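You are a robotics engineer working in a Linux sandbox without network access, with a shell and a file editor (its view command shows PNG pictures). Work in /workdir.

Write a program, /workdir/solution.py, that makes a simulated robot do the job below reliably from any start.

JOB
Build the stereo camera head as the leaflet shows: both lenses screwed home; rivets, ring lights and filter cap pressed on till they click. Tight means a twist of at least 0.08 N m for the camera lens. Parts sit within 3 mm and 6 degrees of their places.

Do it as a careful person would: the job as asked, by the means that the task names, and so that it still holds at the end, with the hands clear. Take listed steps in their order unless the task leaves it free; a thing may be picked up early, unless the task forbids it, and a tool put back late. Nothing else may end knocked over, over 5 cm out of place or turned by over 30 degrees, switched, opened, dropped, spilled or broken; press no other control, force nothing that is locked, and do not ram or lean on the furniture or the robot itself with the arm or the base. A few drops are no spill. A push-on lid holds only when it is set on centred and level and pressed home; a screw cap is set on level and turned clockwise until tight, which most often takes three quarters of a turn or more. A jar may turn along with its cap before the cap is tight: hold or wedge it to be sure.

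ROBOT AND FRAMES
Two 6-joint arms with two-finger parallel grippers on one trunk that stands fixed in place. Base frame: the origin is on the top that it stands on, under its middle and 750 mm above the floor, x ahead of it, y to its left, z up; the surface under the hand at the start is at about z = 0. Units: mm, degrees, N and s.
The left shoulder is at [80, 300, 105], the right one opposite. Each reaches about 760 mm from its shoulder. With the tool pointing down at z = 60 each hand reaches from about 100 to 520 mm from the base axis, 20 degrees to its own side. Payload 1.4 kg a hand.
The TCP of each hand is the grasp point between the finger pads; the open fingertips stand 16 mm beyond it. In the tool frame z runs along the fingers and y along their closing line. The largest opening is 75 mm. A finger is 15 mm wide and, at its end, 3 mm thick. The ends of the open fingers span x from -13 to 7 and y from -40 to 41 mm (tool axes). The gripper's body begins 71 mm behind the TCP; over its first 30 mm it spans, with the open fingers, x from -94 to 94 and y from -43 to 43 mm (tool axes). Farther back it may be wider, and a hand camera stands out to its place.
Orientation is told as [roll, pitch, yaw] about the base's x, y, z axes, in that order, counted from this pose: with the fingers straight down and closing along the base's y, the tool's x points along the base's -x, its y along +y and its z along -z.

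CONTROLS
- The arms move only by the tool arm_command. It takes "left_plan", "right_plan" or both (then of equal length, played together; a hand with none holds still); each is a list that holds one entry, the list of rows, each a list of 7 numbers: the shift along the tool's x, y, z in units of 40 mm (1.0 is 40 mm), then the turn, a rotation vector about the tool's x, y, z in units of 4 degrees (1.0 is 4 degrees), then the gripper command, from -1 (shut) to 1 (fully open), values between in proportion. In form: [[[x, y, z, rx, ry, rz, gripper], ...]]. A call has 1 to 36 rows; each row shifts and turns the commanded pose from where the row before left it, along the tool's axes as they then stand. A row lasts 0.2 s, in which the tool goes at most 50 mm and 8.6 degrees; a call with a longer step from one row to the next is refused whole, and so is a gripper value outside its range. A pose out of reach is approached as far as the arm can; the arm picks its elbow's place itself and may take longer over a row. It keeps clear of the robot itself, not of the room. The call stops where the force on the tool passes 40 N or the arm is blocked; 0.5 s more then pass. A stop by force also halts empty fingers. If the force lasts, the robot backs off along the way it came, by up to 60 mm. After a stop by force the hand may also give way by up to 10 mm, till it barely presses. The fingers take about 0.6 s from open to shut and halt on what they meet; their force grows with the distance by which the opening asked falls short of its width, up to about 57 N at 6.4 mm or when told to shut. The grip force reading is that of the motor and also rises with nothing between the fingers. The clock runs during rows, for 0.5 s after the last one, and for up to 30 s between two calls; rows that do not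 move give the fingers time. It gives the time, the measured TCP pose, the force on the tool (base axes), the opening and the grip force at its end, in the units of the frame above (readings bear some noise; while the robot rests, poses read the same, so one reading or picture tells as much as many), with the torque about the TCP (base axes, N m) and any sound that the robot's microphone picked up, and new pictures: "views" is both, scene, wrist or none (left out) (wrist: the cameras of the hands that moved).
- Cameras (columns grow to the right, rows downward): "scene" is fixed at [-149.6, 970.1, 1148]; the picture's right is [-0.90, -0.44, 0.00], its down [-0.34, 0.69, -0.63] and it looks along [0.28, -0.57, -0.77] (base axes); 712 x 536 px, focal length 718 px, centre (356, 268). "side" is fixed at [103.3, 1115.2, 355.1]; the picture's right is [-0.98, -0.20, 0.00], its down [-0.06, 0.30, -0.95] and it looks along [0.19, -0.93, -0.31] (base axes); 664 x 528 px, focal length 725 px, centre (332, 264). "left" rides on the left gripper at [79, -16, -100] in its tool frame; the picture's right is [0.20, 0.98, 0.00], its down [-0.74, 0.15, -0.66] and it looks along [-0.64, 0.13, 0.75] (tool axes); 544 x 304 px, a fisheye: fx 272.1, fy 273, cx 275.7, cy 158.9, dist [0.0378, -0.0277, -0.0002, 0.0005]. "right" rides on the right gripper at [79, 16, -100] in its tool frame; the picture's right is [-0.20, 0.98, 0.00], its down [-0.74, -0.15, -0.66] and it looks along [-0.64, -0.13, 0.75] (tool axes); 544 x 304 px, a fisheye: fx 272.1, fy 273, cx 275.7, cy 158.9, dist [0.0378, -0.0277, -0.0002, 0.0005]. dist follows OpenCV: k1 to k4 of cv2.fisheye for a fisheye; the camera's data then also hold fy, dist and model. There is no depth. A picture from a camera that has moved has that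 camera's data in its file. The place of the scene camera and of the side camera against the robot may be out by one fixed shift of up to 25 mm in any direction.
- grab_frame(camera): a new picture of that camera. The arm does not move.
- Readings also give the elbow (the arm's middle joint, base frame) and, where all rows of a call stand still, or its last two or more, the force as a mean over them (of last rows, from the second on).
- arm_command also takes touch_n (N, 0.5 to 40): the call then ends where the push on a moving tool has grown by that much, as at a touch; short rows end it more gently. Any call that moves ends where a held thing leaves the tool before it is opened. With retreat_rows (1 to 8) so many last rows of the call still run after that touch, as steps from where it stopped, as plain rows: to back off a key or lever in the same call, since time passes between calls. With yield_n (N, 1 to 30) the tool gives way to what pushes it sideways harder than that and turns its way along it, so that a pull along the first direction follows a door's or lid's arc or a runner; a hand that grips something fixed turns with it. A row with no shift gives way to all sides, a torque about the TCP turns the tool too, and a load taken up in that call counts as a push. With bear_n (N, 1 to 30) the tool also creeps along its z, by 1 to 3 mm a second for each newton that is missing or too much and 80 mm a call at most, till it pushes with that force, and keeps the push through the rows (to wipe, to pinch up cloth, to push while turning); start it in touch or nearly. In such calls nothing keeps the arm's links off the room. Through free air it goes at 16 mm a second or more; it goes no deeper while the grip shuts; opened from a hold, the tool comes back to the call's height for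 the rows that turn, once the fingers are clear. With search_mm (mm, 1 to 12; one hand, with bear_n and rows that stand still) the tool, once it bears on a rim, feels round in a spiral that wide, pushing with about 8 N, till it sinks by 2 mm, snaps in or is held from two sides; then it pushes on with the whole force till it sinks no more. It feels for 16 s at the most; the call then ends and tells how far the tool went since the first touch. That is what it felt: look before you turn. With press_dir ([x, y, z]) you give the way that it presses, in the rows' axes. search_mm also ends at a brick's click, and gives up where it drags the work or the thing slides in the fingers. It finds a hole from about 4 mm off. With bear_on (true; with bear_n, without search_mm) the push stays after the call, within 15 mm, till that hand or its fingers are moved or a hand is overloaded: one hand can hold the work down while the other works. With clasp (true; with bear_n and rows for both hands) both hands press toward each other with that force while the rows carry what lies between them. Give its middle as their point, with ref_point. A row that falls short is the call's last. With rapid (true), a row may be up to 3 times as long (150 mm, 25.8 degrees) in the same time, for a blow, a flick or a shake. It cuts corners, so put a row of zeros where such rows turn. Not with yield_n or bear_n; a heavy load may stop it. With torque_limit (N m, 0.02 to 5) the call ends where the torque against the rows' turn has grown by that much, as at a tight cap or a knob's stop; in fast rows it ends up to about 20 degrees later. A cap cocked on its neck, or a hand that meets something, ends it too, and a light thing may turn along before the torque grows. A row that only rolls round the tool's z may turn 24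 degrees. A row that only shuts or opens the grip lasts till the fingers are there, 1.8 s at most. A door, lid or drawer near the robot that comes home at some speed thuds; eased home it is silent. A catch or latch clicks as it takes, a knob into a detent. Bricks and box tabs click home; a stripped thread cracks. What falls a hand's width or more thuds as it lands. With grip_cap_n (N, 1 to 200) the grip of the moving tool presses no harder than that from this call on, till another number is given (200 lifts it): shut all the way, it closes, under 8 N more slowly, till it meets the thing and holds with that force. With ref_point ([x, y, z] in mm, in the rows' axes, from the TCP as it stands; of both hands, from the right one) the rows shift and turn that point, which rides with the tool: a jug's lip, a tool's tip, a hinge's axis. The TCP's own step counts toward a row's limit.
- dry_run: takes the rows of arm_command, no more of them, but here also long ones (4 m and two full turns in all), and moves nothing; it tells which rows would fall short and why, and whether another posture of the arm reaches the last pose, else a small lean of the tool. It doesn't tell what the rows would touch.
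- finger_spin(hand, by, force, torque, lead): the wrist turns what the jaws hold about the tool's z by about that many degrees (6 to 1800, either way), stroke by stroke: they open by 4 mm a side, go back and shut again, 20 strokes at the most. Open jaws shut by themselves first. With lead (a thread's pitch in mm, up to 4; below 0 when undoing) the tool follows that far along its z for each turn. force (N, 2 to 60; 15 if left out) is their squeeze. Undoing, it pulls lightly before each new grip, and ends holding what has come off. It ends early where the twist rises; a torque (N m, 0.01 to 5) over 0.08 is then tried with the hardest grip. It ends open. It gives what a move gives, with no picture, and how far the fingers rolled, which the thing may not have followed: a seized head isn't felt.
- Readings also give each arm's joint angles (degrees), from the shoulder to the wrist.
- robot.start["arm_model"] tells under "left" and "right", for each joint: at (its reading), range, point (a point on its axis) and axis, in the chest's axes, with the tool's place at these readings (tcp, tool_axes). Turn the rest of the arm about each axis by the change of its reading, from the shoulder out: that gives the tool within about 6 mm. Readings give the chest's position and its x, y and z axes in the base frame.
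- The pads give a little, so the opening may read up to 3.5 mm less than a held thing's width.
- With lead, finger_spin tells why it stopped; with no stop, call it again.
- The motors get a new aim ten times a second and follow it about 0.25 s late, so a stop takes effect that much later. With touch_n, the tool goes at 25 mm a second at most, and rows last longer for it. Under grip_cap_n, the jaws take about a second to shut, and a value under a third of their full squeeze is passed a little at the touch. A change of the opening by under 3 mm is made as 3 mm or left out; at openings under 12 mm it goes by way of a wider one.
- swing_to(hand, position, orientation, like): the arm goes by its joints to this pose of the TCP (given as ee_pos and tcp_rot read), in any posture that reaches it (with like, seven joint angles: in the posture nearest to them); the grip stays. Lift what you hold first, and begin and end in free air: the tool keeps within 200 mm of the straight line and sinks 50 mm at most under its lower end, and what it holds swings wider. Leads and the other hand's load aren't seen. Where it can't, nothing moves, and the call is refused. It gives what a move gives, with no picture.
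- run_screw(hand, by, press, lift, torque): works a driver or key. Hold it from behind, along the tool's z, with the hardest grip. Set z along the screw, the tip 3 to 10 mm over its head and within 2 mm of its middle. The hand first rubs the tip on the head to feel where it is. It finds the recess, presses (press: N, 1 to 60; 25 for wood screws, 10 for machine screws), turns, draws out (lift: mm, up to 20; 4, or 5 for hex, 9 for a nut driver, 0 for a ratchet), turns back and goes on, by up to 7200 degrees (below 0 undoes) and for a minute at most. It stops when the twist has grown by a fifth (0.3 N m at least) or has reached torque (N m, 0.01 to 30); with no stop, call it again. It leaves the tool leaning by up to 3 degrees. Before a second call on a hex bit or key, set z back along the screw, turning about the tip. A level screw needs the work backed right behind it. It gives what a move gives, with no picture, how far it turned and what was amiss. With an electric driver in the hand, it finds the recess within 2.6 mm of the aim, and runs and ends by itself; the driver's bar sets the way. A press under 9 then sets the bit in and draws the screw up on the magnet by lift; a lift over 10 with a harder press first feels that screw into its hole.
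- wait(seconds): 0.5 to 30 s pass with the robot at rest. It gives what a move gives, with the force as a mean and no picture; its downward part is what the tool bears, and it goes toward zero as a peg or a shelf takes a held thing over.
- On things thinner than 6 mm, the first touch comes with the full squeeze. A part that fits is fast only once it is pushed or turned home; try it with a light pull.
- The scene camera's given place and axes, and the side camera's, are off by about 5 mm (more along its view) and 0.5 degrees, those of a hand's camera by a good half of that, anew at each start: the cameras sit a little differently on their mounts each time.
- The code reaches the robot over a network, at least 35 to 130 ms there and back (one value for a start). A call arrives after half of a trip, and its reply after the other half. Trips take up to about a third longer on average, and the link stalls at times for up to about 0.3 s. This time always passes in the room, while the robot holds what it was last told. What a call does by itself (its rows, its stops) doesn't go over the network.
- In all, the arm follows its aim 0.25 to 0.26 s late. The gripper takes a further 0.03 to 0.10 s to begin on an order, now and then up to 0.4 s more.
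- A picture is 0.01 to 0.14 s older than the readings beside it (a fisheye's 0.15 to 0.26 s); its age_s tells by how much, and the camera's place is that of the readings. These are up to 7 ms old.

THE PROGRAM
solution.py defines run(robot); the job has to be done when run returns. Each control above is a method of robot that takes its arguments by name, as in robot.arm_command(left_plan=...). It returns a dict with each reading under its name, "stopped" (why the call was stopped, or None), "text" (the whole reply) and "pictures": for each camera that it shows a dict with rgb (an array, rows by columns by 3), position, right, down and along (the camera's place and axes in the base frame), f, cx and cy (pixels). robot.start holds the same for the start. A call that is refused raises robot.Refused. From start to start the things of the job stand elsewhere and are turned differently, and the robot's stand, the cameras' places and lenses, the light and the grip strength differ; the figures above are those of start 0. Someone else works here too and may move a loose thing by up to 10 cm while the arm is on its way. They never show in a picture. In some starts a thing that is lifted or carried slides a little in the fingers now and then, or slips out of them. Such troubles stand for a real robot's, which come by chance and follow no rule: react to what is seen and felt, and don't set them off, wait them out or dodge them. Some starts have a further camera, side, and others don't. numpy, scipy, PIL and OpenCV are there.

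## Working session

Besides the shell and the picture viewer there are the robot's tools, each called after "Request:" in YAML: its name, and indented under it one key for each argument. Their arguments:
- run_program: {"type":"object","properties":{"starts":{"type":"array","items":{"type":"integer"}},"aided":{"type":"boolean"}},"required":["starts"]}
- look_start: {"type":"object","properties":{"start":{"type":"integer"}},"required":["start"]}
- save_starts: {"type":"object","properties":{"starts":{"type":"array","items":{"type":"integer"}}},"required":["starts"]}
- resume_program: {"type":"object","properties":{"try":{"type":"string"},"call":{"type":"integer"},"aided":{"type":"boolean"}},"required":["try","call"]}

Start 0 reads:
clock: 0.0
left_ee_pos: [397.6, 294.9, 116.2]
left_tcp_rot: [-0.6, 0.5, 0.2]
left_contact_force: [0.1, -1.0, 0.0]
left_ft_torque: [-0.01, -0.01, -0.01]
left_grip_width: 75.0
left_gripper_force: 0.0
left_joint angles: [0.4, 25.1, 0.0, 75.9, 79.5, 89.4, 0.6]
left_elbow: [192.0, 299.0, 343.8]
right_ee_pos: [398.7, -295.5, 121.0]
right_tcp_rot: [0.7, 1.1, 0.7]
right_contact_force: [-0.4, -0.5, 0.3]
right_ft_torque: [0.01, -0.01, -0.01]
right_grip_width: 75.0
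right_gripper_force: 0.0
right_joint angles: [0.5, 26.0, 0.0, 73.7, 81.4, 89.3, -0.2]
right_elbow: [195.9, -298.9, 341.9]
chest position: [-0.0, -0.0, 105.0]
chest axes: [[1.0, 0.0, 0.0], [0.0, 1.0, 0.0], [0.0, 0.0, 1.0]]
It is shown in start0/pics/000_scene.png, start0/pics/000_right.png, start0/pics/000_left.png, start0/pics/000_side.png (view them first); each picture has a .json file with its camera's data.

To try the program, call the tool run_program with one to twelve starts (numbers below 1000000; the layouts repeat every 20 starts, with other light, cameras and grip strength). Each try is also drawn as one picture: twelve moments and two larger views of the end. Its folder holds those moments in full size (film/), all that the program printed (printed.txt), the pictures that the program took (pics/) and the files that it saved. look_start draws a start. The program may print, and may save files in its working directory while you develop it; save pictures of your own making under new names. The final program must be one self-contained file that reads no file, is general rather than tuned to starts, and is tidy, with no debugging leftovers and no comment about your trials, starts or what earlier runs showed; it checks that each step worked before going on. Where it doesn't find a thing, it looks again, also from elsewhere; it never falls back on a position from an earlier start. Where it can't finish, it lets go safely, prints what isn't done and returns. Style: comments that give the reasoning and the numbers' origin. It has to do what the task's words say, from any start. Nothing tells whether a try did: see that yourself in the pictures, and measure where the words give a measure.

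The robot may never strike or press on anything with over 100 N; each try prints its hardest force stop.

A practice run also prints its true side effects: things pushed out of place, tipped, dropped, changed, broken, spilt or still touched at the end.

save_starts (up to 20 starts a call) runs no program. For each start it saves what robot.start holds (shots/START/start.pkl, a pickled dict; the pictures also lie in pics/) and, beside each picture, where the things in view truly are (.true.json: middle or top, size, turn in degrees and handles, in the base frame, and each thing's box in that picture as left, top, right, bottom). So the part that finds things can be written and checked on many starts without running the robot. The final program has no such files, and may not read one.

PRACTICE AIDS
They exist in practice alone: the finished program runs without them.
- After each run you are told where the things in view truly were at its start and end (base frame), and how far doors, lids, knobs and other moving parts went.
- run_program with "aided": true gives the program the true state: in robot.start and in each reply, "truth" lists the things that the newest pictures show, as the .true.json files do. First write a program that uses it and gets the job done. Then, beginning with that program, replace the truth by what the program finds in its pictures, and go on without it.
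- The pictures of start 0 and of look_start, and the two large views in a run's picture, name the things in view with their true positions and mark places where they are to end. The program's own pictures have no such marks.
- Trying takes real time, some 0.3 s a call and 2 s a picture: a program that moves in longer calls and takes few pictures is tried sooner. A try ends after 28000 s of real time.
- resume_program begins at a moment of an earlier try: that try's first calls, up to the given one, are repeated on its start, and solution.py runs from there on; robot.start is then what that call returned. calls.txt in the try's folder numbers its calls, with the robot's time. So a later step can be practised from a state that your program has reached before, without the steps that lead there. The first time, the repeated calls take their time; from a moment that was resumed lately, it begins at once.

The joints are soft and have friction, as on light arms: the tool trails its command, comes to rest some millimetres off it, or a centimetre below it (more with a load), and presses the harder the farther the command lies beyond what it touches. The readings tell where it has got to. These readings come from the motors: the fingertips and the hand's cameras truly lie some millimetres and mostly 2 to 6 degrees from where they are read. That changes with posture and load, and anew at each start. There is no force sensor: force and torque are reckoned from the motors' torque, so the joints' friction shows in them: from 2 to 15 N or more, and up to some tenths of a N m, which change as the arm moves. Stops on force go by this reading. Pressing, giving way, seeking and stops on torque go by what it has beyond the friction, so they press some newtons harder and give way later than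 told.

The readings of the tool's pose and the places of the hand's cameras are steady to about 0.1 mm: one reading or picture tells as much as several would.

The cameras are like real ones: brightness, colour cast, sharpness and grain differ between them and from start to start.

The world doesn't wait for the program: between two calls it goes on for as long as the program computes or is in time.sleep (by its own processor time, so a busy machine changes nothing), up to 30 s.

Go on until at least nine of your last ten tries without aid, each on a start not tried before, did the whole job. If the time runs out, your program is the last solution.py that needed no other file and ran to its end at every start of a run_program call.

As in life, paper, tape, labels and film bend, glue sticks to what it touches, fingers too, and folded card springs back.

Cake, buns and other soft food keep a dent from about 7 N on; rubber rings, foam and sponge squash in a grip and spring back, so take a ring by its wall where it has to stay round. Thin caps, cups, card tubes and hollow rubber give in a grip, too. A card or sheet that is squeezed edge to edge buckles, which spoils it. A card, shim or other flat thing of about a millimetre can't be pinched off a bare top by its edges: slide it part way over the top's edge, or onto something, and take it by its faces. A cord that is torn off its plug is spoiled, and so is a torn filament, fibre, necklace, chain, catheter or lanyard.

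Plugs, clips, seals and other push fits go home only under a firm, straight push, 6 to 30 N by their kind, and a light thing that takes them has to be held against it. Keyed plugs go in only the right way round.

```bash
cd /workdir; ls -laR . | head -100; nproc; free -g; python3 -c "import numpy, scipy, cv2, PIL; print(numpy.__version__, scipy.__version__, cv2.__version__, PIL.__version__)"; python3 --version
```

```text
.:
total 16
drwxr-xr-x  4 agent agent 4096 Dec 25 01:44 .
drwxr-xr-x 22 root  root  4096 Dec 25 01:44 ..
drwxr-xr-x  2 agent agent 4096 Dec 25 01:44 pics
drwxr-xr-x  3 agent agent 4096 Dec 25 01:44 start0

./pics:
total 8
drwxr-xr-x 2 agent agent 4096 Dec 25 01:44 .
drwxr-xr-x 4 agent agent 4096 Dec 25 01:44 ..

./start0:
total 12
drwxr-xr-x 3 agent agent 4096 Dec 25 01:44 .
drwxr-xr-x 4 agent agent 4096 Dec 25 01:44 ..
drwxr-xr-x 2 agent agent 4096 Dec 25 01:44 pics

./start0/pics:
total 1560
drwxr-xr-x 2 agent agent   4096 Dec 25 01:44 .
drwxr-xr-x 3 agent agent   4096 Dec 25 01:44 ..
-rw-r--r-- 1 agent agent    271 Jan  1  1970 000_left.json
-rw-r--r-- 1 agent agent 242576 Jan  1  1970 000_left.png
-rw-r--r-- 1 agent agent    272 Jan  1  1970 000_right.json
-rw-r--r-- 1 agent agent 205664 Jan  1  1970 000_right.png
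-rw-r--r-- 1 agent agent    197 Jan  1  1970 000_scene.json
-rw-r--r-- 1 agent agent 606697 Jan  1  1970 000_scene.png
-rw-r--r-- 1 agent agent    197 Jan  1  1970 000_side.json
-rw-r--r-- 1 agent agent 504732 Jan  1  1970 000_side.png
2
               total        used        free      shared  buff/cache   available
Mem:               3           0           3           0           0           3
Swap:              0           0           0
2.3.5 1.16.1 4.12.0 12.3.0
Python 3.13.15
```

View /workdir/start0/pics/000_scene.png

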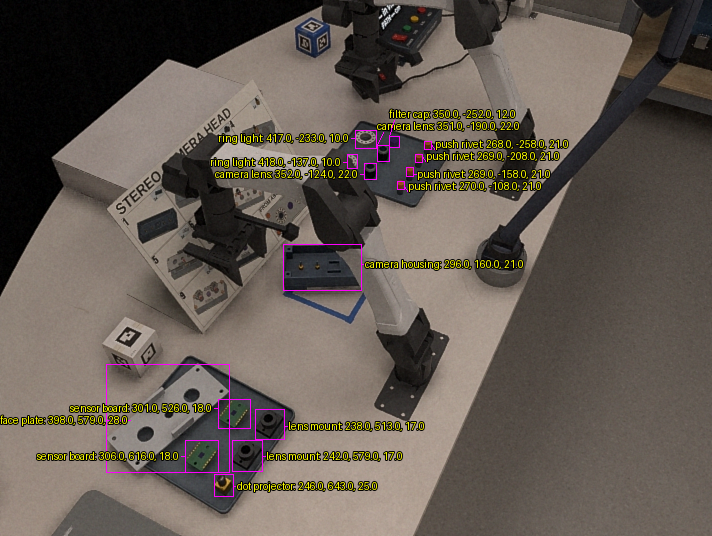

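View /workdir/start0/pics/000_right.png

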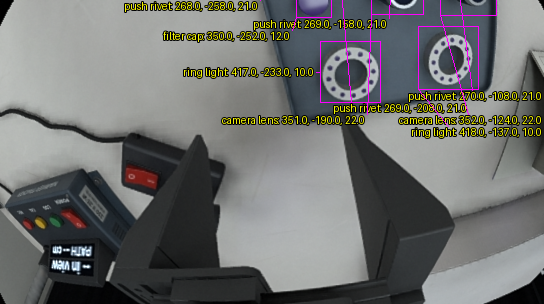

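View /workdir/start0/pics/000_left.png

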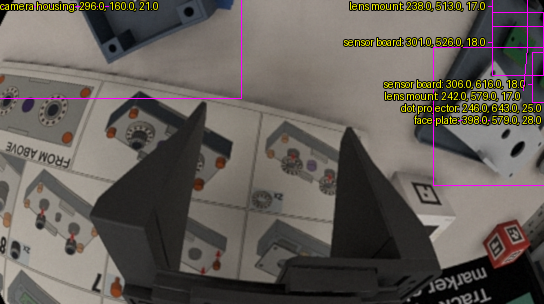

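View /workdir/start0/pics/000_side.png

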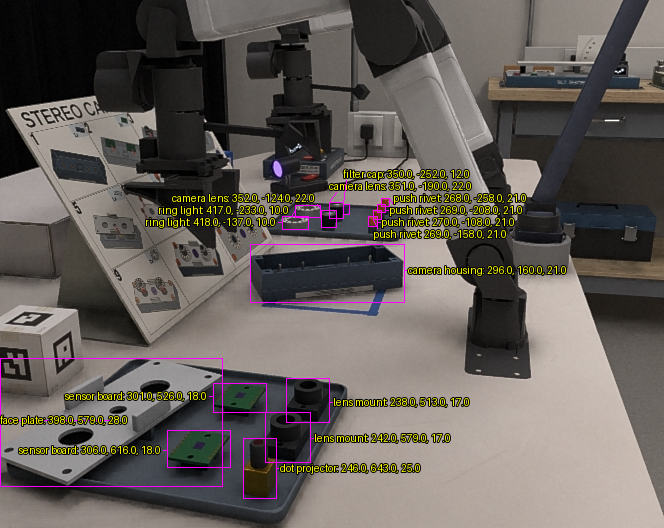

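Request:
save_starts:
  starts: [0,1,2,3,4,5,6,7,8,9,10,11,12,13,14,15,16,17,18,19]

```text
shots/0: start.pkl, pics/000_scene.true.json, pics/000_right.true.json, pics/000_left.true.json, pics/000_side.true.json
shots/1: start.pkl, pics/000_scene.true.json, pics/000_right.true.json, pics/000_left.true.json, pics/000_side.true.json
shots/2: start.pkl, pics/000_scene.true.json, pics/000_right.true.json, pics/000_left.true.json, pics/000_side.true.json
shots/3: start.pkl, pics/000_scene.true.json, pics/000_right.true.json, pics/000_left.true.json, pics/000_side.true.json
shots/4: start.pkl, pics/000_scene.true.json, pics/000_right.true.json, pics/000_left.true.json, pics/000_side.true.json
shots/5: start.pkl, pics/000_scene.true.json, pics/000_right.true.json, pics/000_left.true.json, pics/000_side.true.json
shots/6: start.pkl, pics/000_scene.true.json, pics/000_right.true.json, pics/000_left.true.json, pics/000_side.true.json
shots/7: start.pkl, pics/000_scene.true.json, pics/000_right.true.json, pics/000_left.true.json, pics/000_side.true.json
shots/8: start.pkl, pics/000_scene.true.json, pics/000_right.true.json, pics/000_left.true.json, pics/000_side.true.json
shots/9: start.pkl, pics/000_scene.true.json, pics/000_right.true.json, pics/000_left.true.json, pics/000_side.true.json
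shots/10: start.pkl, pics/000_scene.true.json, pics/000_right.true.json, pics/000_left.true.json, pics/000_side.true.json
shots/11: start.pkl, pics/000_scene.true.json, pics/000_right.true.json, pics/000_left.true.json, pics/000_side.true.json
shots/12: start.pkl, pics/000_scene.true.json, pics/000_right.true.json, pics/000_left.true.json, pics/000_side.true.json
shots/13: start.pkl, pics/000_scene.true.json, pics/000_right.true.json, pics/000_left.true.json, pics/000_side.true.json
shots/14: start.pkl, pics/000_scene.true.json, pics/000_right.true.json, pics/000_left.true.json, pics/000_side.true.json
shots/15: start.pkl, pics/000_scene.true.json, pics/000_right.true.json, pics/000_left.true.json, pics/000_side.true.json
shots/16: start.pkl, pics/000_scene.true.json, pics/000_right.true.json, pics/000_left.true.json, pics/000_side.true.json
shots/17: start.pkl, pics/000_scene.true.json, pics/000_right.true.json, pics/000_left.true.json, pics/000_side.true.json
shots/18: start.pkl, pics/000_scene.true.json, pics/000_right.true.json, pics/000_left.true.json, pics/000_side.true.json
shots/19: start.pkl, pics/000_scene.true.json, pics/000_right.true.json, pics/000_left.true.json, pics/000_side.true.json
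```

```bash
cd /workdir; cat start0/pics/*.json; ls shots/0 shots/0/pics
```

```text
{"position": [319.2, 280.0, 217.5], "right": [-0.2063, 0.9784, -0.01], "down": [0.7438, 0.1634, 0.6481], "along": [0.6357, 0.1262, -0.7615], "f": 272.1, "cx": 275.7, "cy": 158.9, "fy": 273.0, "dist": [0.0378, -0.0277, -0.0002, 0.0005], "model": "fisheye", "age_s": 0.249}{"position": [321.0, -280.8, 222.1], "right": [0.1913, 0.9815, 0.0072], "down": [0.752, -0.1513, 0.6416], "along": [0.6307, -0.1174, -0.767], "f": 272.1, "cx": 275.7, "cy": 158.9, "fy": 273.0, "dist": [0.0378, -0.0277, -0.0002, 0.0005], "model": "fisheye", "age_s": 0.244}{"position": [-149.6, 970.1, 1148.0], "right": [-0.8956, -0.4449, 0.0], "down": [-0.3443, 0.693, -0.6335], "along": [0.2818, -0.5673, -0.7738], "f": 717.7, "cx": 356.0, "cy": 268.0, "age_s": 0.041}{"position": [103.3, 1115.2, 355.1], "right": [-0.9795, -0.2015, 0.0], "down": [-0.0624, 0.3031, -0.9509], "along": [0.1916, -0.9314, -0.3094], "f": 725.3, "cx": 332.0, "cy": 264.0, "age_s": 0.052}shots/0:
pics
start.pkl

shots/0/pics:
000_left.json
000_left.png
000_left.true.json
000_right.json
000_right.png
000_right.true.json
000_scene.json
000_scene.png
000_scene.true.json
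000_side.json
000_side.png
000_side.true.json
```

```bash
cd /workdir; cat shots/0/pics/000_scene.true.json; echo; python3 -c "
import pickle
s=pickle.load(open('shots/0/start.pkl','rb'))
for k,v in s.items():
    if k=='pictures':
        for c,p in v.items(): print(c,{kk:(vv if kk!='rgb' else vv.shape) for kk,vv in p.items()})
    else: print(k,repr(v))
"
```

```text
{"time_s": 0.0, "things": [{"name": "camera housing", "centre": [296.0, 160.0, 21.0], "size": [200.0, 86.0, 42.0], "yaw": 28.0, "tilt": 0, "foot_top_z": [0.0, 42.0], "box": [283, 244, 361, 290]}, {"name": "dot projector", "centre": [246.0, 643.0, 25.0], "size": [20.0, 20.0, 42.0], "yaw": -94.0, "tilt": 0, "foot_top_z": [4.0, 46.0], "box": [214, 474, 233, 496]}, {"name": "face plate", "centre": [398.0, 579.0, 28.0], "size": [200.0, 86.0, 20.0], "yaw": 74.0, "tilt": 0, "foot_top_z": [18.0, 38.0], "box": [106, 364, 229, 472]}, {"name": "sensor board", "centre": [306.0, 616.0, 18.0], "size": [44.0, 36.0, 3.0], "yaw": -94.0, "tilt": 0, "foot_top_z": [16.0, 19.0], "box": [185, 440, 218, 472]}, {"name": "lens mount", "centre": [242.0, 579.0, 17.0], "size": [42.0, 30.0, 26.0], "yaw": -94.0, "tilt": 0, "foot_top_z": [4.0, 30.0], "box": [232, 440, 262, 471]}, {"name": "sensor board", "centre": [301.0, 526.0, 18.0], "size": [44.0, 36.0, 3.0], "yaw": -94.0, "tilt": 0, "foot_top_z": [16.0, 19.0], "box": [218, 399, 250, 428]}, {"name": "lens mount", "centre": [238.0, 513.0, 17.0], "size": [42.0, 30.0, 26.0], "yaw": -94.0, "tilt": 0, "foot_top_z": [4.0, 30.0], "box": [255, 409, 284, 439]}, {"name": "push rivet", "centre": [270.0, -108.0, 21.0], "size": [15.0, 15.0, 29.0], "yaw": -91.0, "tilt": 0, "foot_top_z": [6.0, 35.0], "box": [397, 181, 404, 189]}, {"name": "push rivet", "centre": [269.0, -158.0, 21.0], "size": [15.0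, 15.0, 29.0], "yaw": -91.0, "tilt": 0, "foot_top_z": [6.0, 35.0], "box": [406, 167, 413, 176]}, {"name": "push rivet", "centre": [269.0, -208.0, 21.0], "size": [15.0, 15.0, 29.0], "yaw": -91.0, "tilt": 0, "foot_top_z": [6.0, 35.0], "box": [415, 154, 422, 162]}, {"name": "push rivet", "centre": [268.0, -258.0, 21.0], "size": [15.0, 15.0, 29.0], "yaw": -91.0, "tilt": 0, "foot_top_z": [6.0, 35.0], "box": [424, 141, 431, 149]}, {"name": "camera lens", "centre": [352.0, -124.0, 22.0], "size": [27.0, 27.0, 32.0], "yaw": -91.0, "tilt": 0, "foot_top_z": [6.0, 38.0], "box": [364, 163, 376, 179]}, {"name": "camera lens", "centre": [351.0, -190.0, 22.0], "size": [27.0, 27.0, 32.0], "yaw": -91.0, "tilt": 0, "foot_top_z": [6.0, 38.0], "box": [377, 145, 389, 161]}, {"name": "ring light", "centre": [418.0, -137.0, 10.0], "size": [48.0, 46.0, 12.0], "yaw": -91.0, "tilt": 0, "foot_top_z": [4.0, 16.0], "box": [347, 154, 357, 168]}, {"name": "ring light", "centre": [417.0, -233.0, 10.0], "size": [48.0, 46.0, 12.0], "yaw": -91.0, "tilt": 0, "foot_top_z": [4.0, 16.0], "box": [355, 130, 376, 148]}, {"name": "filter cap", "centre": [350.0, -252.0, 12.0], "size": [23.0, 23.0, 15.0], "yaw": -91.0, "tilt": 0, "foot_top_z": [4.0, 19.0], "box": [389, 136, 399, 147]}]}
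stopped None
text 'clock: 0.0\nleft_ee_pos: [397.6, 294.9, 116.2]\nleft_tcp_rot: [-0.6, 0.5, 0.2]\nleft_contact_force: [0.1, -1.0, 0.0]\nleft_ft_torque: [-0.01, -0.01, -0.01]\nleft_grip_width: 75.0\nleft_gripper_force: 0.0\nleft_joint angles: [0.4, 25.1, 0.0, 75.9, 79.5, 89.4, 0.6]\nleft_elbow: [192.0, 299.0, 343.8]\nright_ee_pos: [398.7, -295.5, 121.0]\nright_tcp_rot: [0.7, 1.1, 0.7]\nright_contact_force: [-0.4, -0.5, 0.3]\nright_ft_torque: [0.01, -0.01, -0.01]\nright_grip_width: 75.0\nright_gripper_force: 0.0\nright_joint angles: [0.5, 26.0, 0.0, 73.7, 81.4, 89.3, -0.2]\nright_elbow: [195.9, -298.9, 341.9]\nchest position: [-0.0, -0.0, 105.0]\nchest axes: [[1.0, 0.0, 0.0], [0.0, 1.0, 0.0], [0.0, 0.0, 1.0]]'
clock 0.0
left_ee_pos [397.6, 294.9, 116.2]
left_tcp_rot [-0.6, 0.5, 0.2]
left_contact_force [0.1, -1.0, 0.0]
left_ft_torque [-0.01, -0.01, -0.01]
left_grip_width 75.0
left_gripper_force 0.0
left_joint angles [0.4, 25.1, 0.0, 75.9, 79.5, 89.4, 0.6]
left_elbow [192.0, 299.0, 343.8]
right_ee_pos [398.7, -295.5, 121.0]
right_tcp_rot [0.7, 1.1, 0.7]
right_contact_force [-0.4, -0.5, 0.3]
right_ft_torque [0.01, -0.01, -0.01]
right_grip_width 75.0
right_gripper_force 0.0
right_joint angles [0.5, 26.0, 0.0, 73.7, 81.4, 89.3, -0.2]
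right_elbow [195.9, -298.9, 341.9]
chest position [-0.0, -0.0, 105.0]
chest axes [[1.0, 0.0, 0.0], [0.0, 1.0, 0.0], [0.0, 0.0, 1.0]]
scene {'position': array([-149.6,  970.1, 1148. ]), 'right': array([-0.8956, -0.4449,  0.    ]), 'down': array([-0.3443,  0.693 , -0.6335]), 'along': array([ 0.2818, -0.5673, -0.7738]), 'f': 717.7, 'cx': 356.0, 'cy': 268.0, 'age_s': 0.041, 'rgb': (536, 712, 3)}
right {'position': array([ 321. , -280.8,  222.1]), 'right': array([0.1913, 0.9815, 0.0072]), 'down': array([ 0.752 , -0.1513,  0.6416]), 'along': array([ 0.6307, -0.1174, -0.767 ]), 'f': 272.1, 'cx': 275.7, 'cy': 158.9, 'fy': 273.0, 'dist': array([ 0.0378, -0.0277, -0.0002,  0.0005]), 'model': 'fisheye', 'age_s': 0.244, 'rgb': (304, 544, 3)}
left {'position': array([319.2, 280. , 217.5]), 'right': array([-0.2063,  0.9784, -0.01  ]), 'down': array([0.7438, 0.1634, 0.6481]), 'along': array([ 0.6357,  0.1262, -0.7615]), 'f': 272.1, 'cx': 275.7, 'cy': 158.9, 'fy': 273.0, 'dist': array([ 0.0378, -0.0277, -0.0002,  0.0005]), 'model': 'fisheye', 'age_s': 0.249, 'rgb': (304, 544, 3)}
side {'position': array([ 103.3, 1115.2,  355.1]), 'right': array([-0.9795, -0.2015,  0.    ]), 'down': array([-0.0624,  0.3031, -0.9509]), 'along': array([ 0.1916, -0.9314, -0.3094]), 'f': 725.3, 'cx': 332.0, 'cy': 264.0, 'age_s': 0.052, 'rgb': (528, 664, 3)}
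arm_model {'left': {'at': [0.44, 25.09, 0.0, 75.95, 79.49, 89.35, 0.64], 'range': [[-148.0, 173.0], [-88.0, 118.0], [0.0, 0.0], [2.0, 175.0], [-88.0, 88.0], [2.0, 178.0], [-118.0, 118.0]], 'point': [[60.0, 300.0, -40.9], [80.0, 299.8, 0.0], [80.0, 299.8, 0.0], [192.0, 299.0, 239.1], [443.9, 297.0, 251.1], [482.7, 296.7, 176.7], [442.9, 296.6, 141.8]], 'axis': [[0.0, 0.0, -1.0], [0.0078, 1.0, 0.0], [0.0, 0.0, 0.0], [0.0078, 1.0, 0.0], [0.0078, 1.0, 0.0], [0.9999, -0.0078, -0.0092], [0.0092, 0.0113, 0.9999]], 'slides': [False, False, False, False, False, False, False], 'tcp': [397.7, 295.0, 11.2], 'tool_axes': [[-1.0, -0.0034, 0.0093], [-0.0035, 0.9999, -0.0112], [-0.0092, -0.0113, -0.9999]]}, 'right': {'at': [0.48, 25.98, 0.0, 73.7, 81.4, 89.31, -0.21], 'range': [[-148.0, 173.0], [-88.0, 118.0], [0.0, 0.0], [2.0, 175.0], [-88.0, 88.0], [2.0, 178.0], [-118.0, 118.0]], 'point': [[60.0, -300.0, -40.9], [80.0, -299.8, 0.0], [80.0, -299.8, 0.0], [195.6, -298.8, 237.4], [447.2, -296.7, 255.3], [485.3, -296.4, 180.6], [445.2, -296.3, 146.1]], 'axis': [[0.0, 0.0, 1.0], [-0.0084, 1.0, 0.0], [0.0, 0.0, 0.0], [-0.0084, 1.0, 0.0], [-0.0084, 1.0, 0.0], [-0.9998, -0.0084, 0.0187], [-0.0188, 0.0119, -0.9998]], 'slides': [False, False, False, False, False, False, False], 'tcp': [398.7, -295.3, 15.9], 'tool_axes': [[-0.9998, -0.012, 0.0186], [-0.0118, 0.9999, 0.0121], [-0.0188, 0.0119, -0.9998]]}}
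```

```bash
cd /workdir; mkdir -p tmp; python3 -c "
from PIL import Image
import os
for g in range(5):
    W=Image.new('RGB',(712*2,536*2))
    for i in range(4):
        im=Image.open(f'shots/{g*4+i}/pics/000_scene.png'); print(im.size, os.path.exists(f'shots/{g*4+i}/pics/000_side.png'))
        W.paste(im,((i%2)*712,(i//2)*536))
    W.save(f'tmp/scenes{g}.png')
"
```

```text
(712, 536) True
(712, 536) True
(712, 536) True
(712, 536) True
(712, 536) True
(712, 536) True
(712, 536) True
(712, 536) True
(712, 536) True
(712, 536) True
(712, 536) True
(712, 536) True
(712, 536) True
(712, 536) True
(712, 536) True
(712, 536) True
(712, 536) True
(712, 536) True
(712, 536) True
(712, 536) True
```

View /workdir/tmp/scenes0.png

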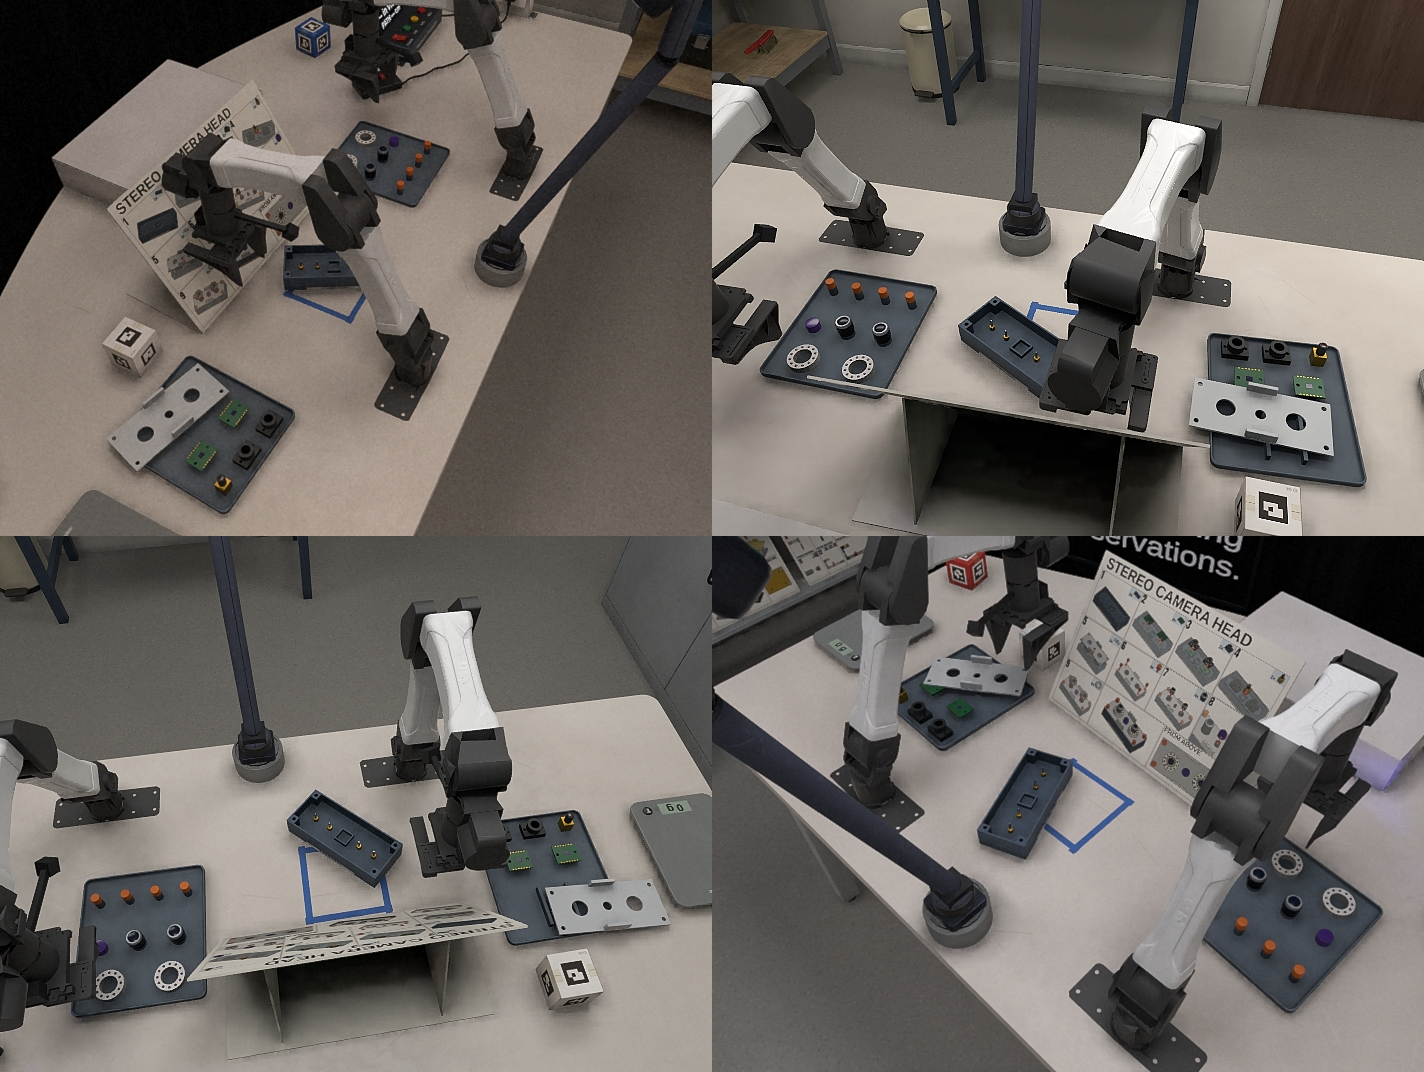

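View /workdir/tmp/scenes1.png

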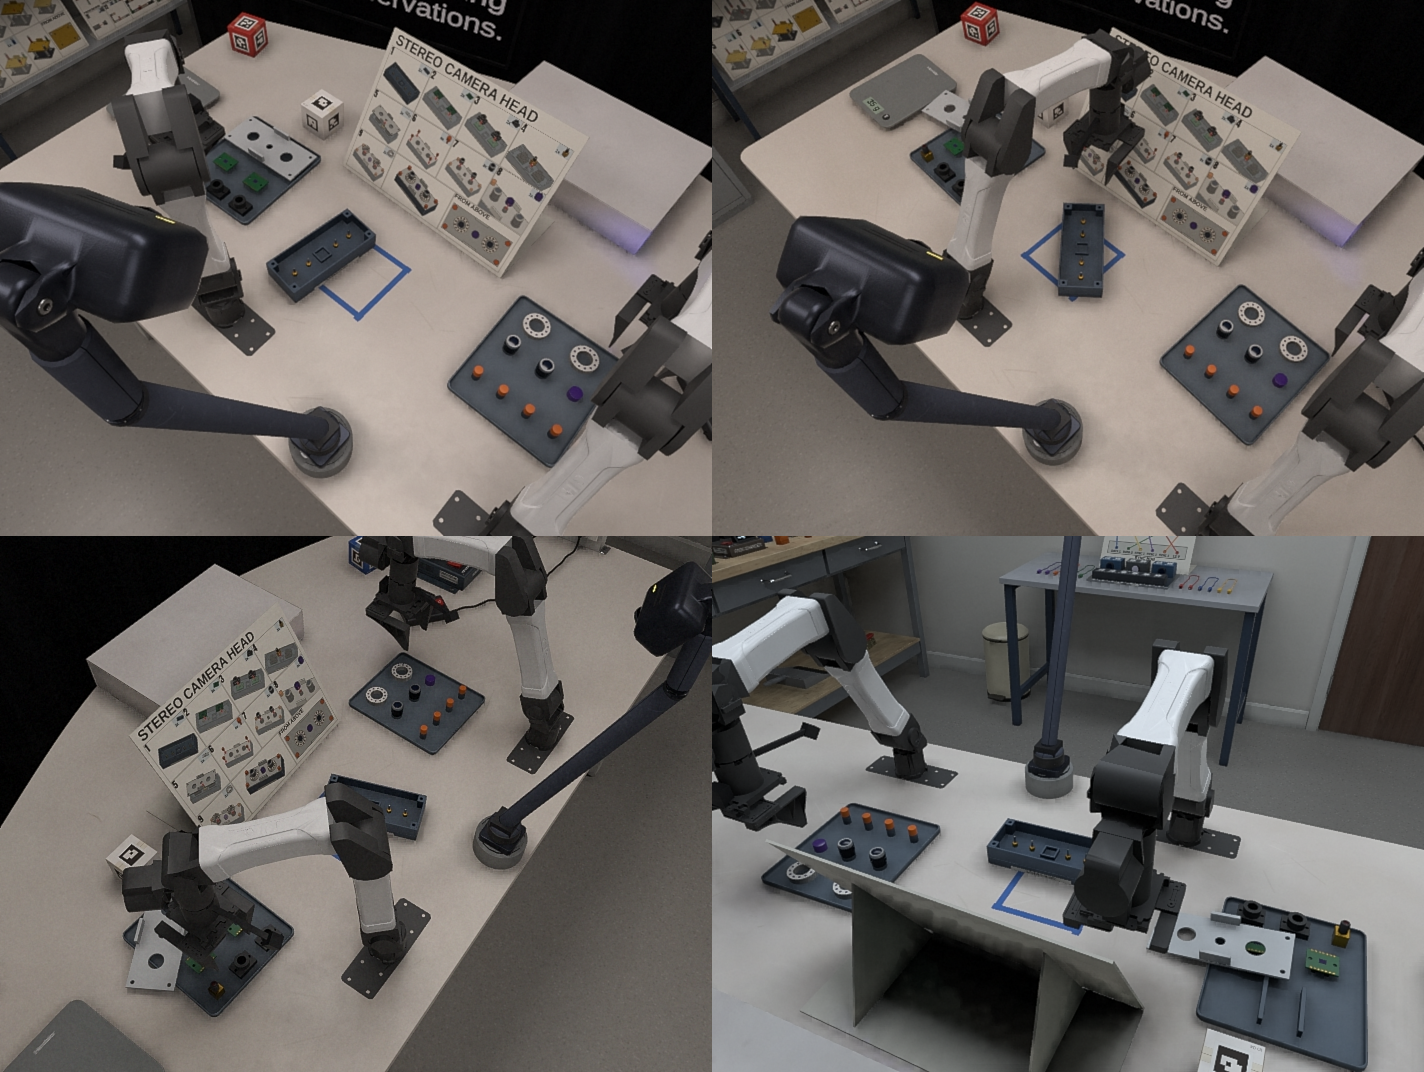

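```bash
cd /workdir; python3 -c "
import json,glob,pickle
for s in range(20):
    T={}
    for f in glob.glob(f'shots/{s}/pics/*.true.json'):
        for t in json.load(open(f))['things']:
            T[(t['name'],tuple(t['centre']))]=t
    st=pickle.load(open(f'shots/{s}/start.pkl','rb'))
    print(s, 'scene',st['pictures']['scene']['position'], 'side',st['pictures']['side']['position'], st['left_ee_pos'], st['right_ee_pos'], len(T))
    o=''
    for k in sorted(T):
        t=T[k]
        o+=' %s(%d,%d|%d)'%(''.join(w[:2] for w in t['name'].split()),t['centre'][0],t['centre'][1],t['yaw'])
    print('  ',o)
"
```

```text
0 scene [-149.6  970.1 1148. ] side [ 103.3 1115.2  355.1] [397.6, 294.9, 116.2] [398.7, -295.5, 121.0] 16
    caho(296,160|28) cale(351,-190|-91) cale(352,-124|-91) dopr(246,643|-94) fapl(398,579|74) fica(350,-252|-91) lemo(238,513|-94) lemo(242,579|-94) puri(268,-258|-91) puri(269,-208|-91) puri(269,-158|-91) puri(270,-108|-91) rili(417,-233|-91) rili(418,-137|-91) sebo(301,526|-94) sebo(306,616|-94)
1 scene [840.6 286.1 804.1] side [ -593.7 -1308.3   533.2] [387.6, 220.6, 129.8] [399.1, -295.3, 120.6] 16
    caho(278,71|62) cale(300,-226|-90) cale(300,-160|-90) dopr(186,538|-86) fapl(319,447|-91) fica(300,-288|-90) lemo(191,474|-86) lemo(196,408|-86) puri(218,-295|-90) puri(218,-245|-90) puri(218,-195|-90) puri(218,-145|-90) rili(366,-268|-90) rili(366,-172|-90) sebo(250,520|-86) sebo(257,430|-86)
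2 scene [776.9  82.5 980.6] side [-211.5 -636.2  511.6] [305.5, 295.0, 136.3] [399.2, -294.1, 121.1] 16
    caho(212,142|-136) cale(352,-227|-90) cale(353,-161|-90) dopr(245,558|-90) fapl(416,570|-92) fica(352,-289|-90) lemo(245,428|-90) lemo(245,494|-90) puri(270,-296|-90) puri(270,-246|-90) puri(271,-196|-90) puri(271,-146|-90) rili(418,-269|-90) rili(419,-173|-90) sebo(307,445|-90) sebo(307,535|-90)
3 scene [-234.6 -454.   882. ] side [-270.   776.5  544.2] [397.6, 294.3, 115.8] [399.1, -294.3, 121.2] 16
    caho(222,79|-159) cale(352,-360|-95) cale(358,-294|-95) dopr(240,460|-93) fapl(380,388|124) fica(347,-422|-95) lemo(234,330|-93) lemo(237,396|-93) puri(265,-422|-95) puri(269,-372|-95) puri(273,-322|-95) puri(277,-273|-95) rili(415,-407|-95) rili(422,-311|-95) sebo(296,344|-93) sebo(300,434|-92)
4 scene [-169.8 -206.4  929.5] side [661.4 945.4 454.8] [183.4, 528.0, 122.6] [398.3, -294.9, 120.2] 16
    caho(261,246|173) cale(343,-197|-90) cale(343,-131|-90) dopr(235,589|-87) fapl(390,528|-87) fica(344,-259|-90) lemo(238,525|-87) lemo(241,460|-87) puri(261,-166|-90) puri(261,-116|-90) puri(262,-266|-90) puri(262,-216|-90) rili(409,-142|-90) rili(410,-238|-90) sebo(298,569|-87) sebo(302,479|-87)
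5 scene [-148.8 -186.5  985.4] side [-186.5 -965.2  570.1] [397.9, 294.0, 115.4] [397.7, -295.2, 120.8] 16
    caho(299,218|42) cale(350,-159|-93) cale(354,-93|-93) dopr(240,645|-92) fapl(375,669|99) fica(347,-221|-93) lemo(234,515|-92) lemo(237,581|-92) puri(264,-223|-93) puri(267,-173|-93) puri(270,-123|-93) puri(273,-73|-93) rili(414,-204|-93) rili(419,-109|-93) sebo(297,529|-92) sebo(301,619|-92)
6 scene [-220.5  765.6 1249.3] side [ -339.2 -1405.6   533.3] [238.7, 497.1, 126.2] [394.4, -295.1, 126.3] 16
    caho(248,75|19) cale(349,-236|-93) cale(352,-170|-93) dopr(250,544|-94) fapl(397,523|120) fica(346,-297|-93) lemo(242,414|-94) lemo(246,480|-94) puri(263,-300|-93) puri(266,-250|-93) puri(269,-200|-93) puri(271,-150|-93) rili(413,-281|-93) rili(418,-185|-93) sebo(305,427|-94) sebo(311,517|-94)
7 scene [945.3 435.6 694.3] side [-124.5  112.2 1068.6] [399.0, 294.3, 118.5] [398.8, -294.9, 121.0] 16
    caho(223,98|91) cale(347,-236|-90) cale(347,-170|-90) dopr(234,572|-90) fapl(310,406|89) fica(347,-298|-90) lemo(233,442|-90) lemo(234,508|-90) puri(265,-305|-90) puri(265,-255|-90) puri(265,-205|-90) puri(265,-155|-90) rili(413,-278|-90) rili(413,-182|-90) sebo(295,459|-90) sebo(296,549|-90)
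8 scene [ 296.3 -531.7  927.2] side [-284.5 -666.3  492.6] [399.1, 294.5, 117.2] [396.0, -294.4, 122.7] 16
    caho(262,87|179) cale(348,-258|-86) cale(352,-324|-86) dopr(242,430|-87) fapl(375,466|58) fica(356,-386|-86) lemo(245,366|-87) lemo(248,300|-87) puri(265,-248|-86) puri(269,-298|-86) puri(272,-348|-86) puri(275,-398|-86) rili(415,-266|-86) rili(421,-361|-86) sebo(305,410|-87) sebo(309,320|-87)
9 scene [-302.3  676.9  666.8] side [-419.1 -603.6  439.3] [398.0, 295.2, 118.5] [398.4, -295.1, 120.7] 16
    caho(244,55|-117) cale(347,-336|-90) cale(347,-270|-90) dopr(233,433|-86) fapl(396,405|97) fica(347,-398|-90) lemo(238,370|-86) lemo(243,304|-86) puri(265,-405|-90) puri(265,-355|-90) puri(265,-305|-90) puri(265,-255|-90) rili(413,-378|-90) rili(413,-282|-90) sebo(297,415|-86) sebo(304,325|-86)
10 scene [-149.   581.3  898.8] side [ -233.7 -1062.6   428.6] [399.2, 294.4, 110.0] [397.0, -294.9, 122.1] 16
    caho(267,105|-31) cale(342,-263|-90) cale(342,-197|-90) dopr(235,503|-83) fapl(395,454|-83) fica(342,-325|-90) lemo(243,440|-83) lemo(251,374|-83) puri(260,-332|-90) puri(260,-282|-90) puri(260,-232|-90) puri(260,-182|-90) rili(408,-305|-90) rili(408,-209|-90) sebo(300,488|-83) sebo(311,399|-83)
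11 scene [909.9 294.5 790.9] side [  88.1 1002.4  459.4] [398.4, 294.3, 115.5] [398.5, -295.1, 120.8] 16
    caho(278,126|-42) cale(343,-151|-87) cale(346,-217|-87) dopr(239,565|-91) fapl(344,409|-100) fica(349,-279|-87) lemo(238,435|-91) lemo(239,501|-91) puri(260,-140|-87) puri(262,-190|-87) puri(265,-240|-87) puri(268,-290|-87) rili(409,-159|-87) rili(414,-255|-87) sebo(300,451|-91) sebo(301,541|-91)
12 scene [822.7  47.3 915.4] side [ -546.  -1298.3   478. ] [204.4, 524.0, 118.1] [398.7, -294.4, 120.6] 16
    caho(226,144|20) cale(351,-196|-91) cale(353,-130|-91) dopr(242,591|-89) fapl(405,563|-109) fica(349,-258|-91) lemo(243,461|-89) lemo(243,527|-89) puri(267,-263|-91) puri(268,-213|-91) puri(270,-163|-91) puri(271,-113|-91) rili(416,-240|-91) rili(418,-144|-91) sebo(304,568|-89) sebo(305,478|-89)
13 scene [ 172.1 -635.1  741.1] side [-327.9 1293.   498. ] [398.4, 294.5, 116.2] [398.3, -294.1, 121.0] 16
    caho(306,136|133) cale(347,-252|-91) cale(348,-186|-91) dopr(244,588|-89) fapl(397,522|-89) fica(346,-314|-91) lemo(245,524|-89) lemo(246,458|-89) puri(264,-319|-91) puri(264,-269|-91) puri(265,-219|-91) puri(266,-169|-91) rili(412,-294|-91) rili(413,-198|-91) sebo(306,566|-89) sebo(308,476|-89)
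14 scene [1111.6   44.7 1103.1] side [   2.4    6.  1088.3] [396.8, 294.2, 115.8] [399.5, -294.7, 120.5] 16
    caho(228,288|-110) cale(350,-65|-88) cale(352,-131|-88) dopr(245,658|-90) fapl(332,512|-92) fica(355,-193|-88) lemo(245,528|-90) lemo(245,594|-90) puri(267,-54|-88) puri(269,-104|-88) puri(271,-154|-88) puri(273,-204|-88) rili(416,-75|-88) rili(420,-171|-88) sebo(307,545|-90) sebo(307,635|-90)
15 scene [733.1 -73.6 925.7] side [-334.5 -943.5  471.1] [180.9, 537.0, 131.5] [399.0, -294.9, 121.0] 16
    caho(220,179|100) cale(344,-174|-91) cale(345,-108|-91) dopr(235,630|-90) fapl(409,544|-79) fica(342,-236|-91) lemo(235,566|-90) lemo(236,500|-90) puri(260,-242|-91) puri(261,-192|-91) puri(262,-142|-91) puri(263,-92|-91) rili(409,-218|-91) rili(411,-122|-91) sebo(297,608|-90) sebo(298,518|-90)
16 scene [-163.5 -816.6 1023.4] side [-616.8  985.2  723.9] [400.6, 294.8, 109.9] [398.8, -294.5, 120.7] 16
    caho(324,115|142) cale(354,-290|-93) cale(357,-224|-93) dopr(237,519|-90) fapl(369,523|-135) fica(350,-352|-93) lemo(237,389|-90) lemo(237,455|-90) puri(268,-354|-93) puri(271,-304|-93) puri(273,-254|-93) puri(276,-204|-93) rili(417,-336|-93) rili(423,-240|-93) sebo(299,407|-90) sebo(299,497|-90)
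17 scene [884.5 654.1 714. ] side [ -150.5 -1021.6   445.4] [399.5, 294.2, 114.2] [395.7, -295.0, 124.6] 16
    caho(227,214|67) cale(345,-109|-86) cale(350,-175|-86) dopr(244,594|-92) fapl(343,605|79) fica(354,-237|-86) lemo(240,464|-92) lemo(242,530|-92) puri(262,-101|-86) puri(265,-151|-86) puri(269,-200|-86) puri(273,-250|-86) rili(411,-116|-86) rili(419,-212|-86) sebo(303,480|-92) sebo(305,570|-92)
18 scene [ -23.6 -596.3  804.2] side [-460.6 -956.8  571.8] [400.3, 294.6, 107.9] [399.7, -295.1, 120.9] 16
    caho(234,87|89) cale(347,-229|-86) cale(352,-295|-86) dopr(242,525|-89) fapl(354,382|-76) fica(357,-357|-86) lemo(242,461|-89) lemo(243,395|-89) puri(264,-221|-86) puri(268,-270|-86) puri(272,-320|-86) puri(275,-370|-86) rili(414,-236|-86) rili(421,-332|-86) sebo(304,503|-89) sebo(305,413|-89)
19 scene [-199.9  955.2 1115.6] side [ 289.4 1077.4  408.6] [397.1, 295.2, 120.5] [395.3, -295.0, 126.3] 16
    caho(246,139|-109) cale(342,-133|-85) cale(347,-198|-85) dopr(232,593|-80) fapl(331,532|-85) fica(353,-260|-85) lemo(243,530|-80) lemo(254,465|-80) puri(259,-125|-85) puri(263,-175|-85) puri(267,-224|-85) puri(272,-274|-85) rili(408,-139|-85) rili(417,-234|-85) sebo(297,581|-80) sebo(312,493|-80)
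```

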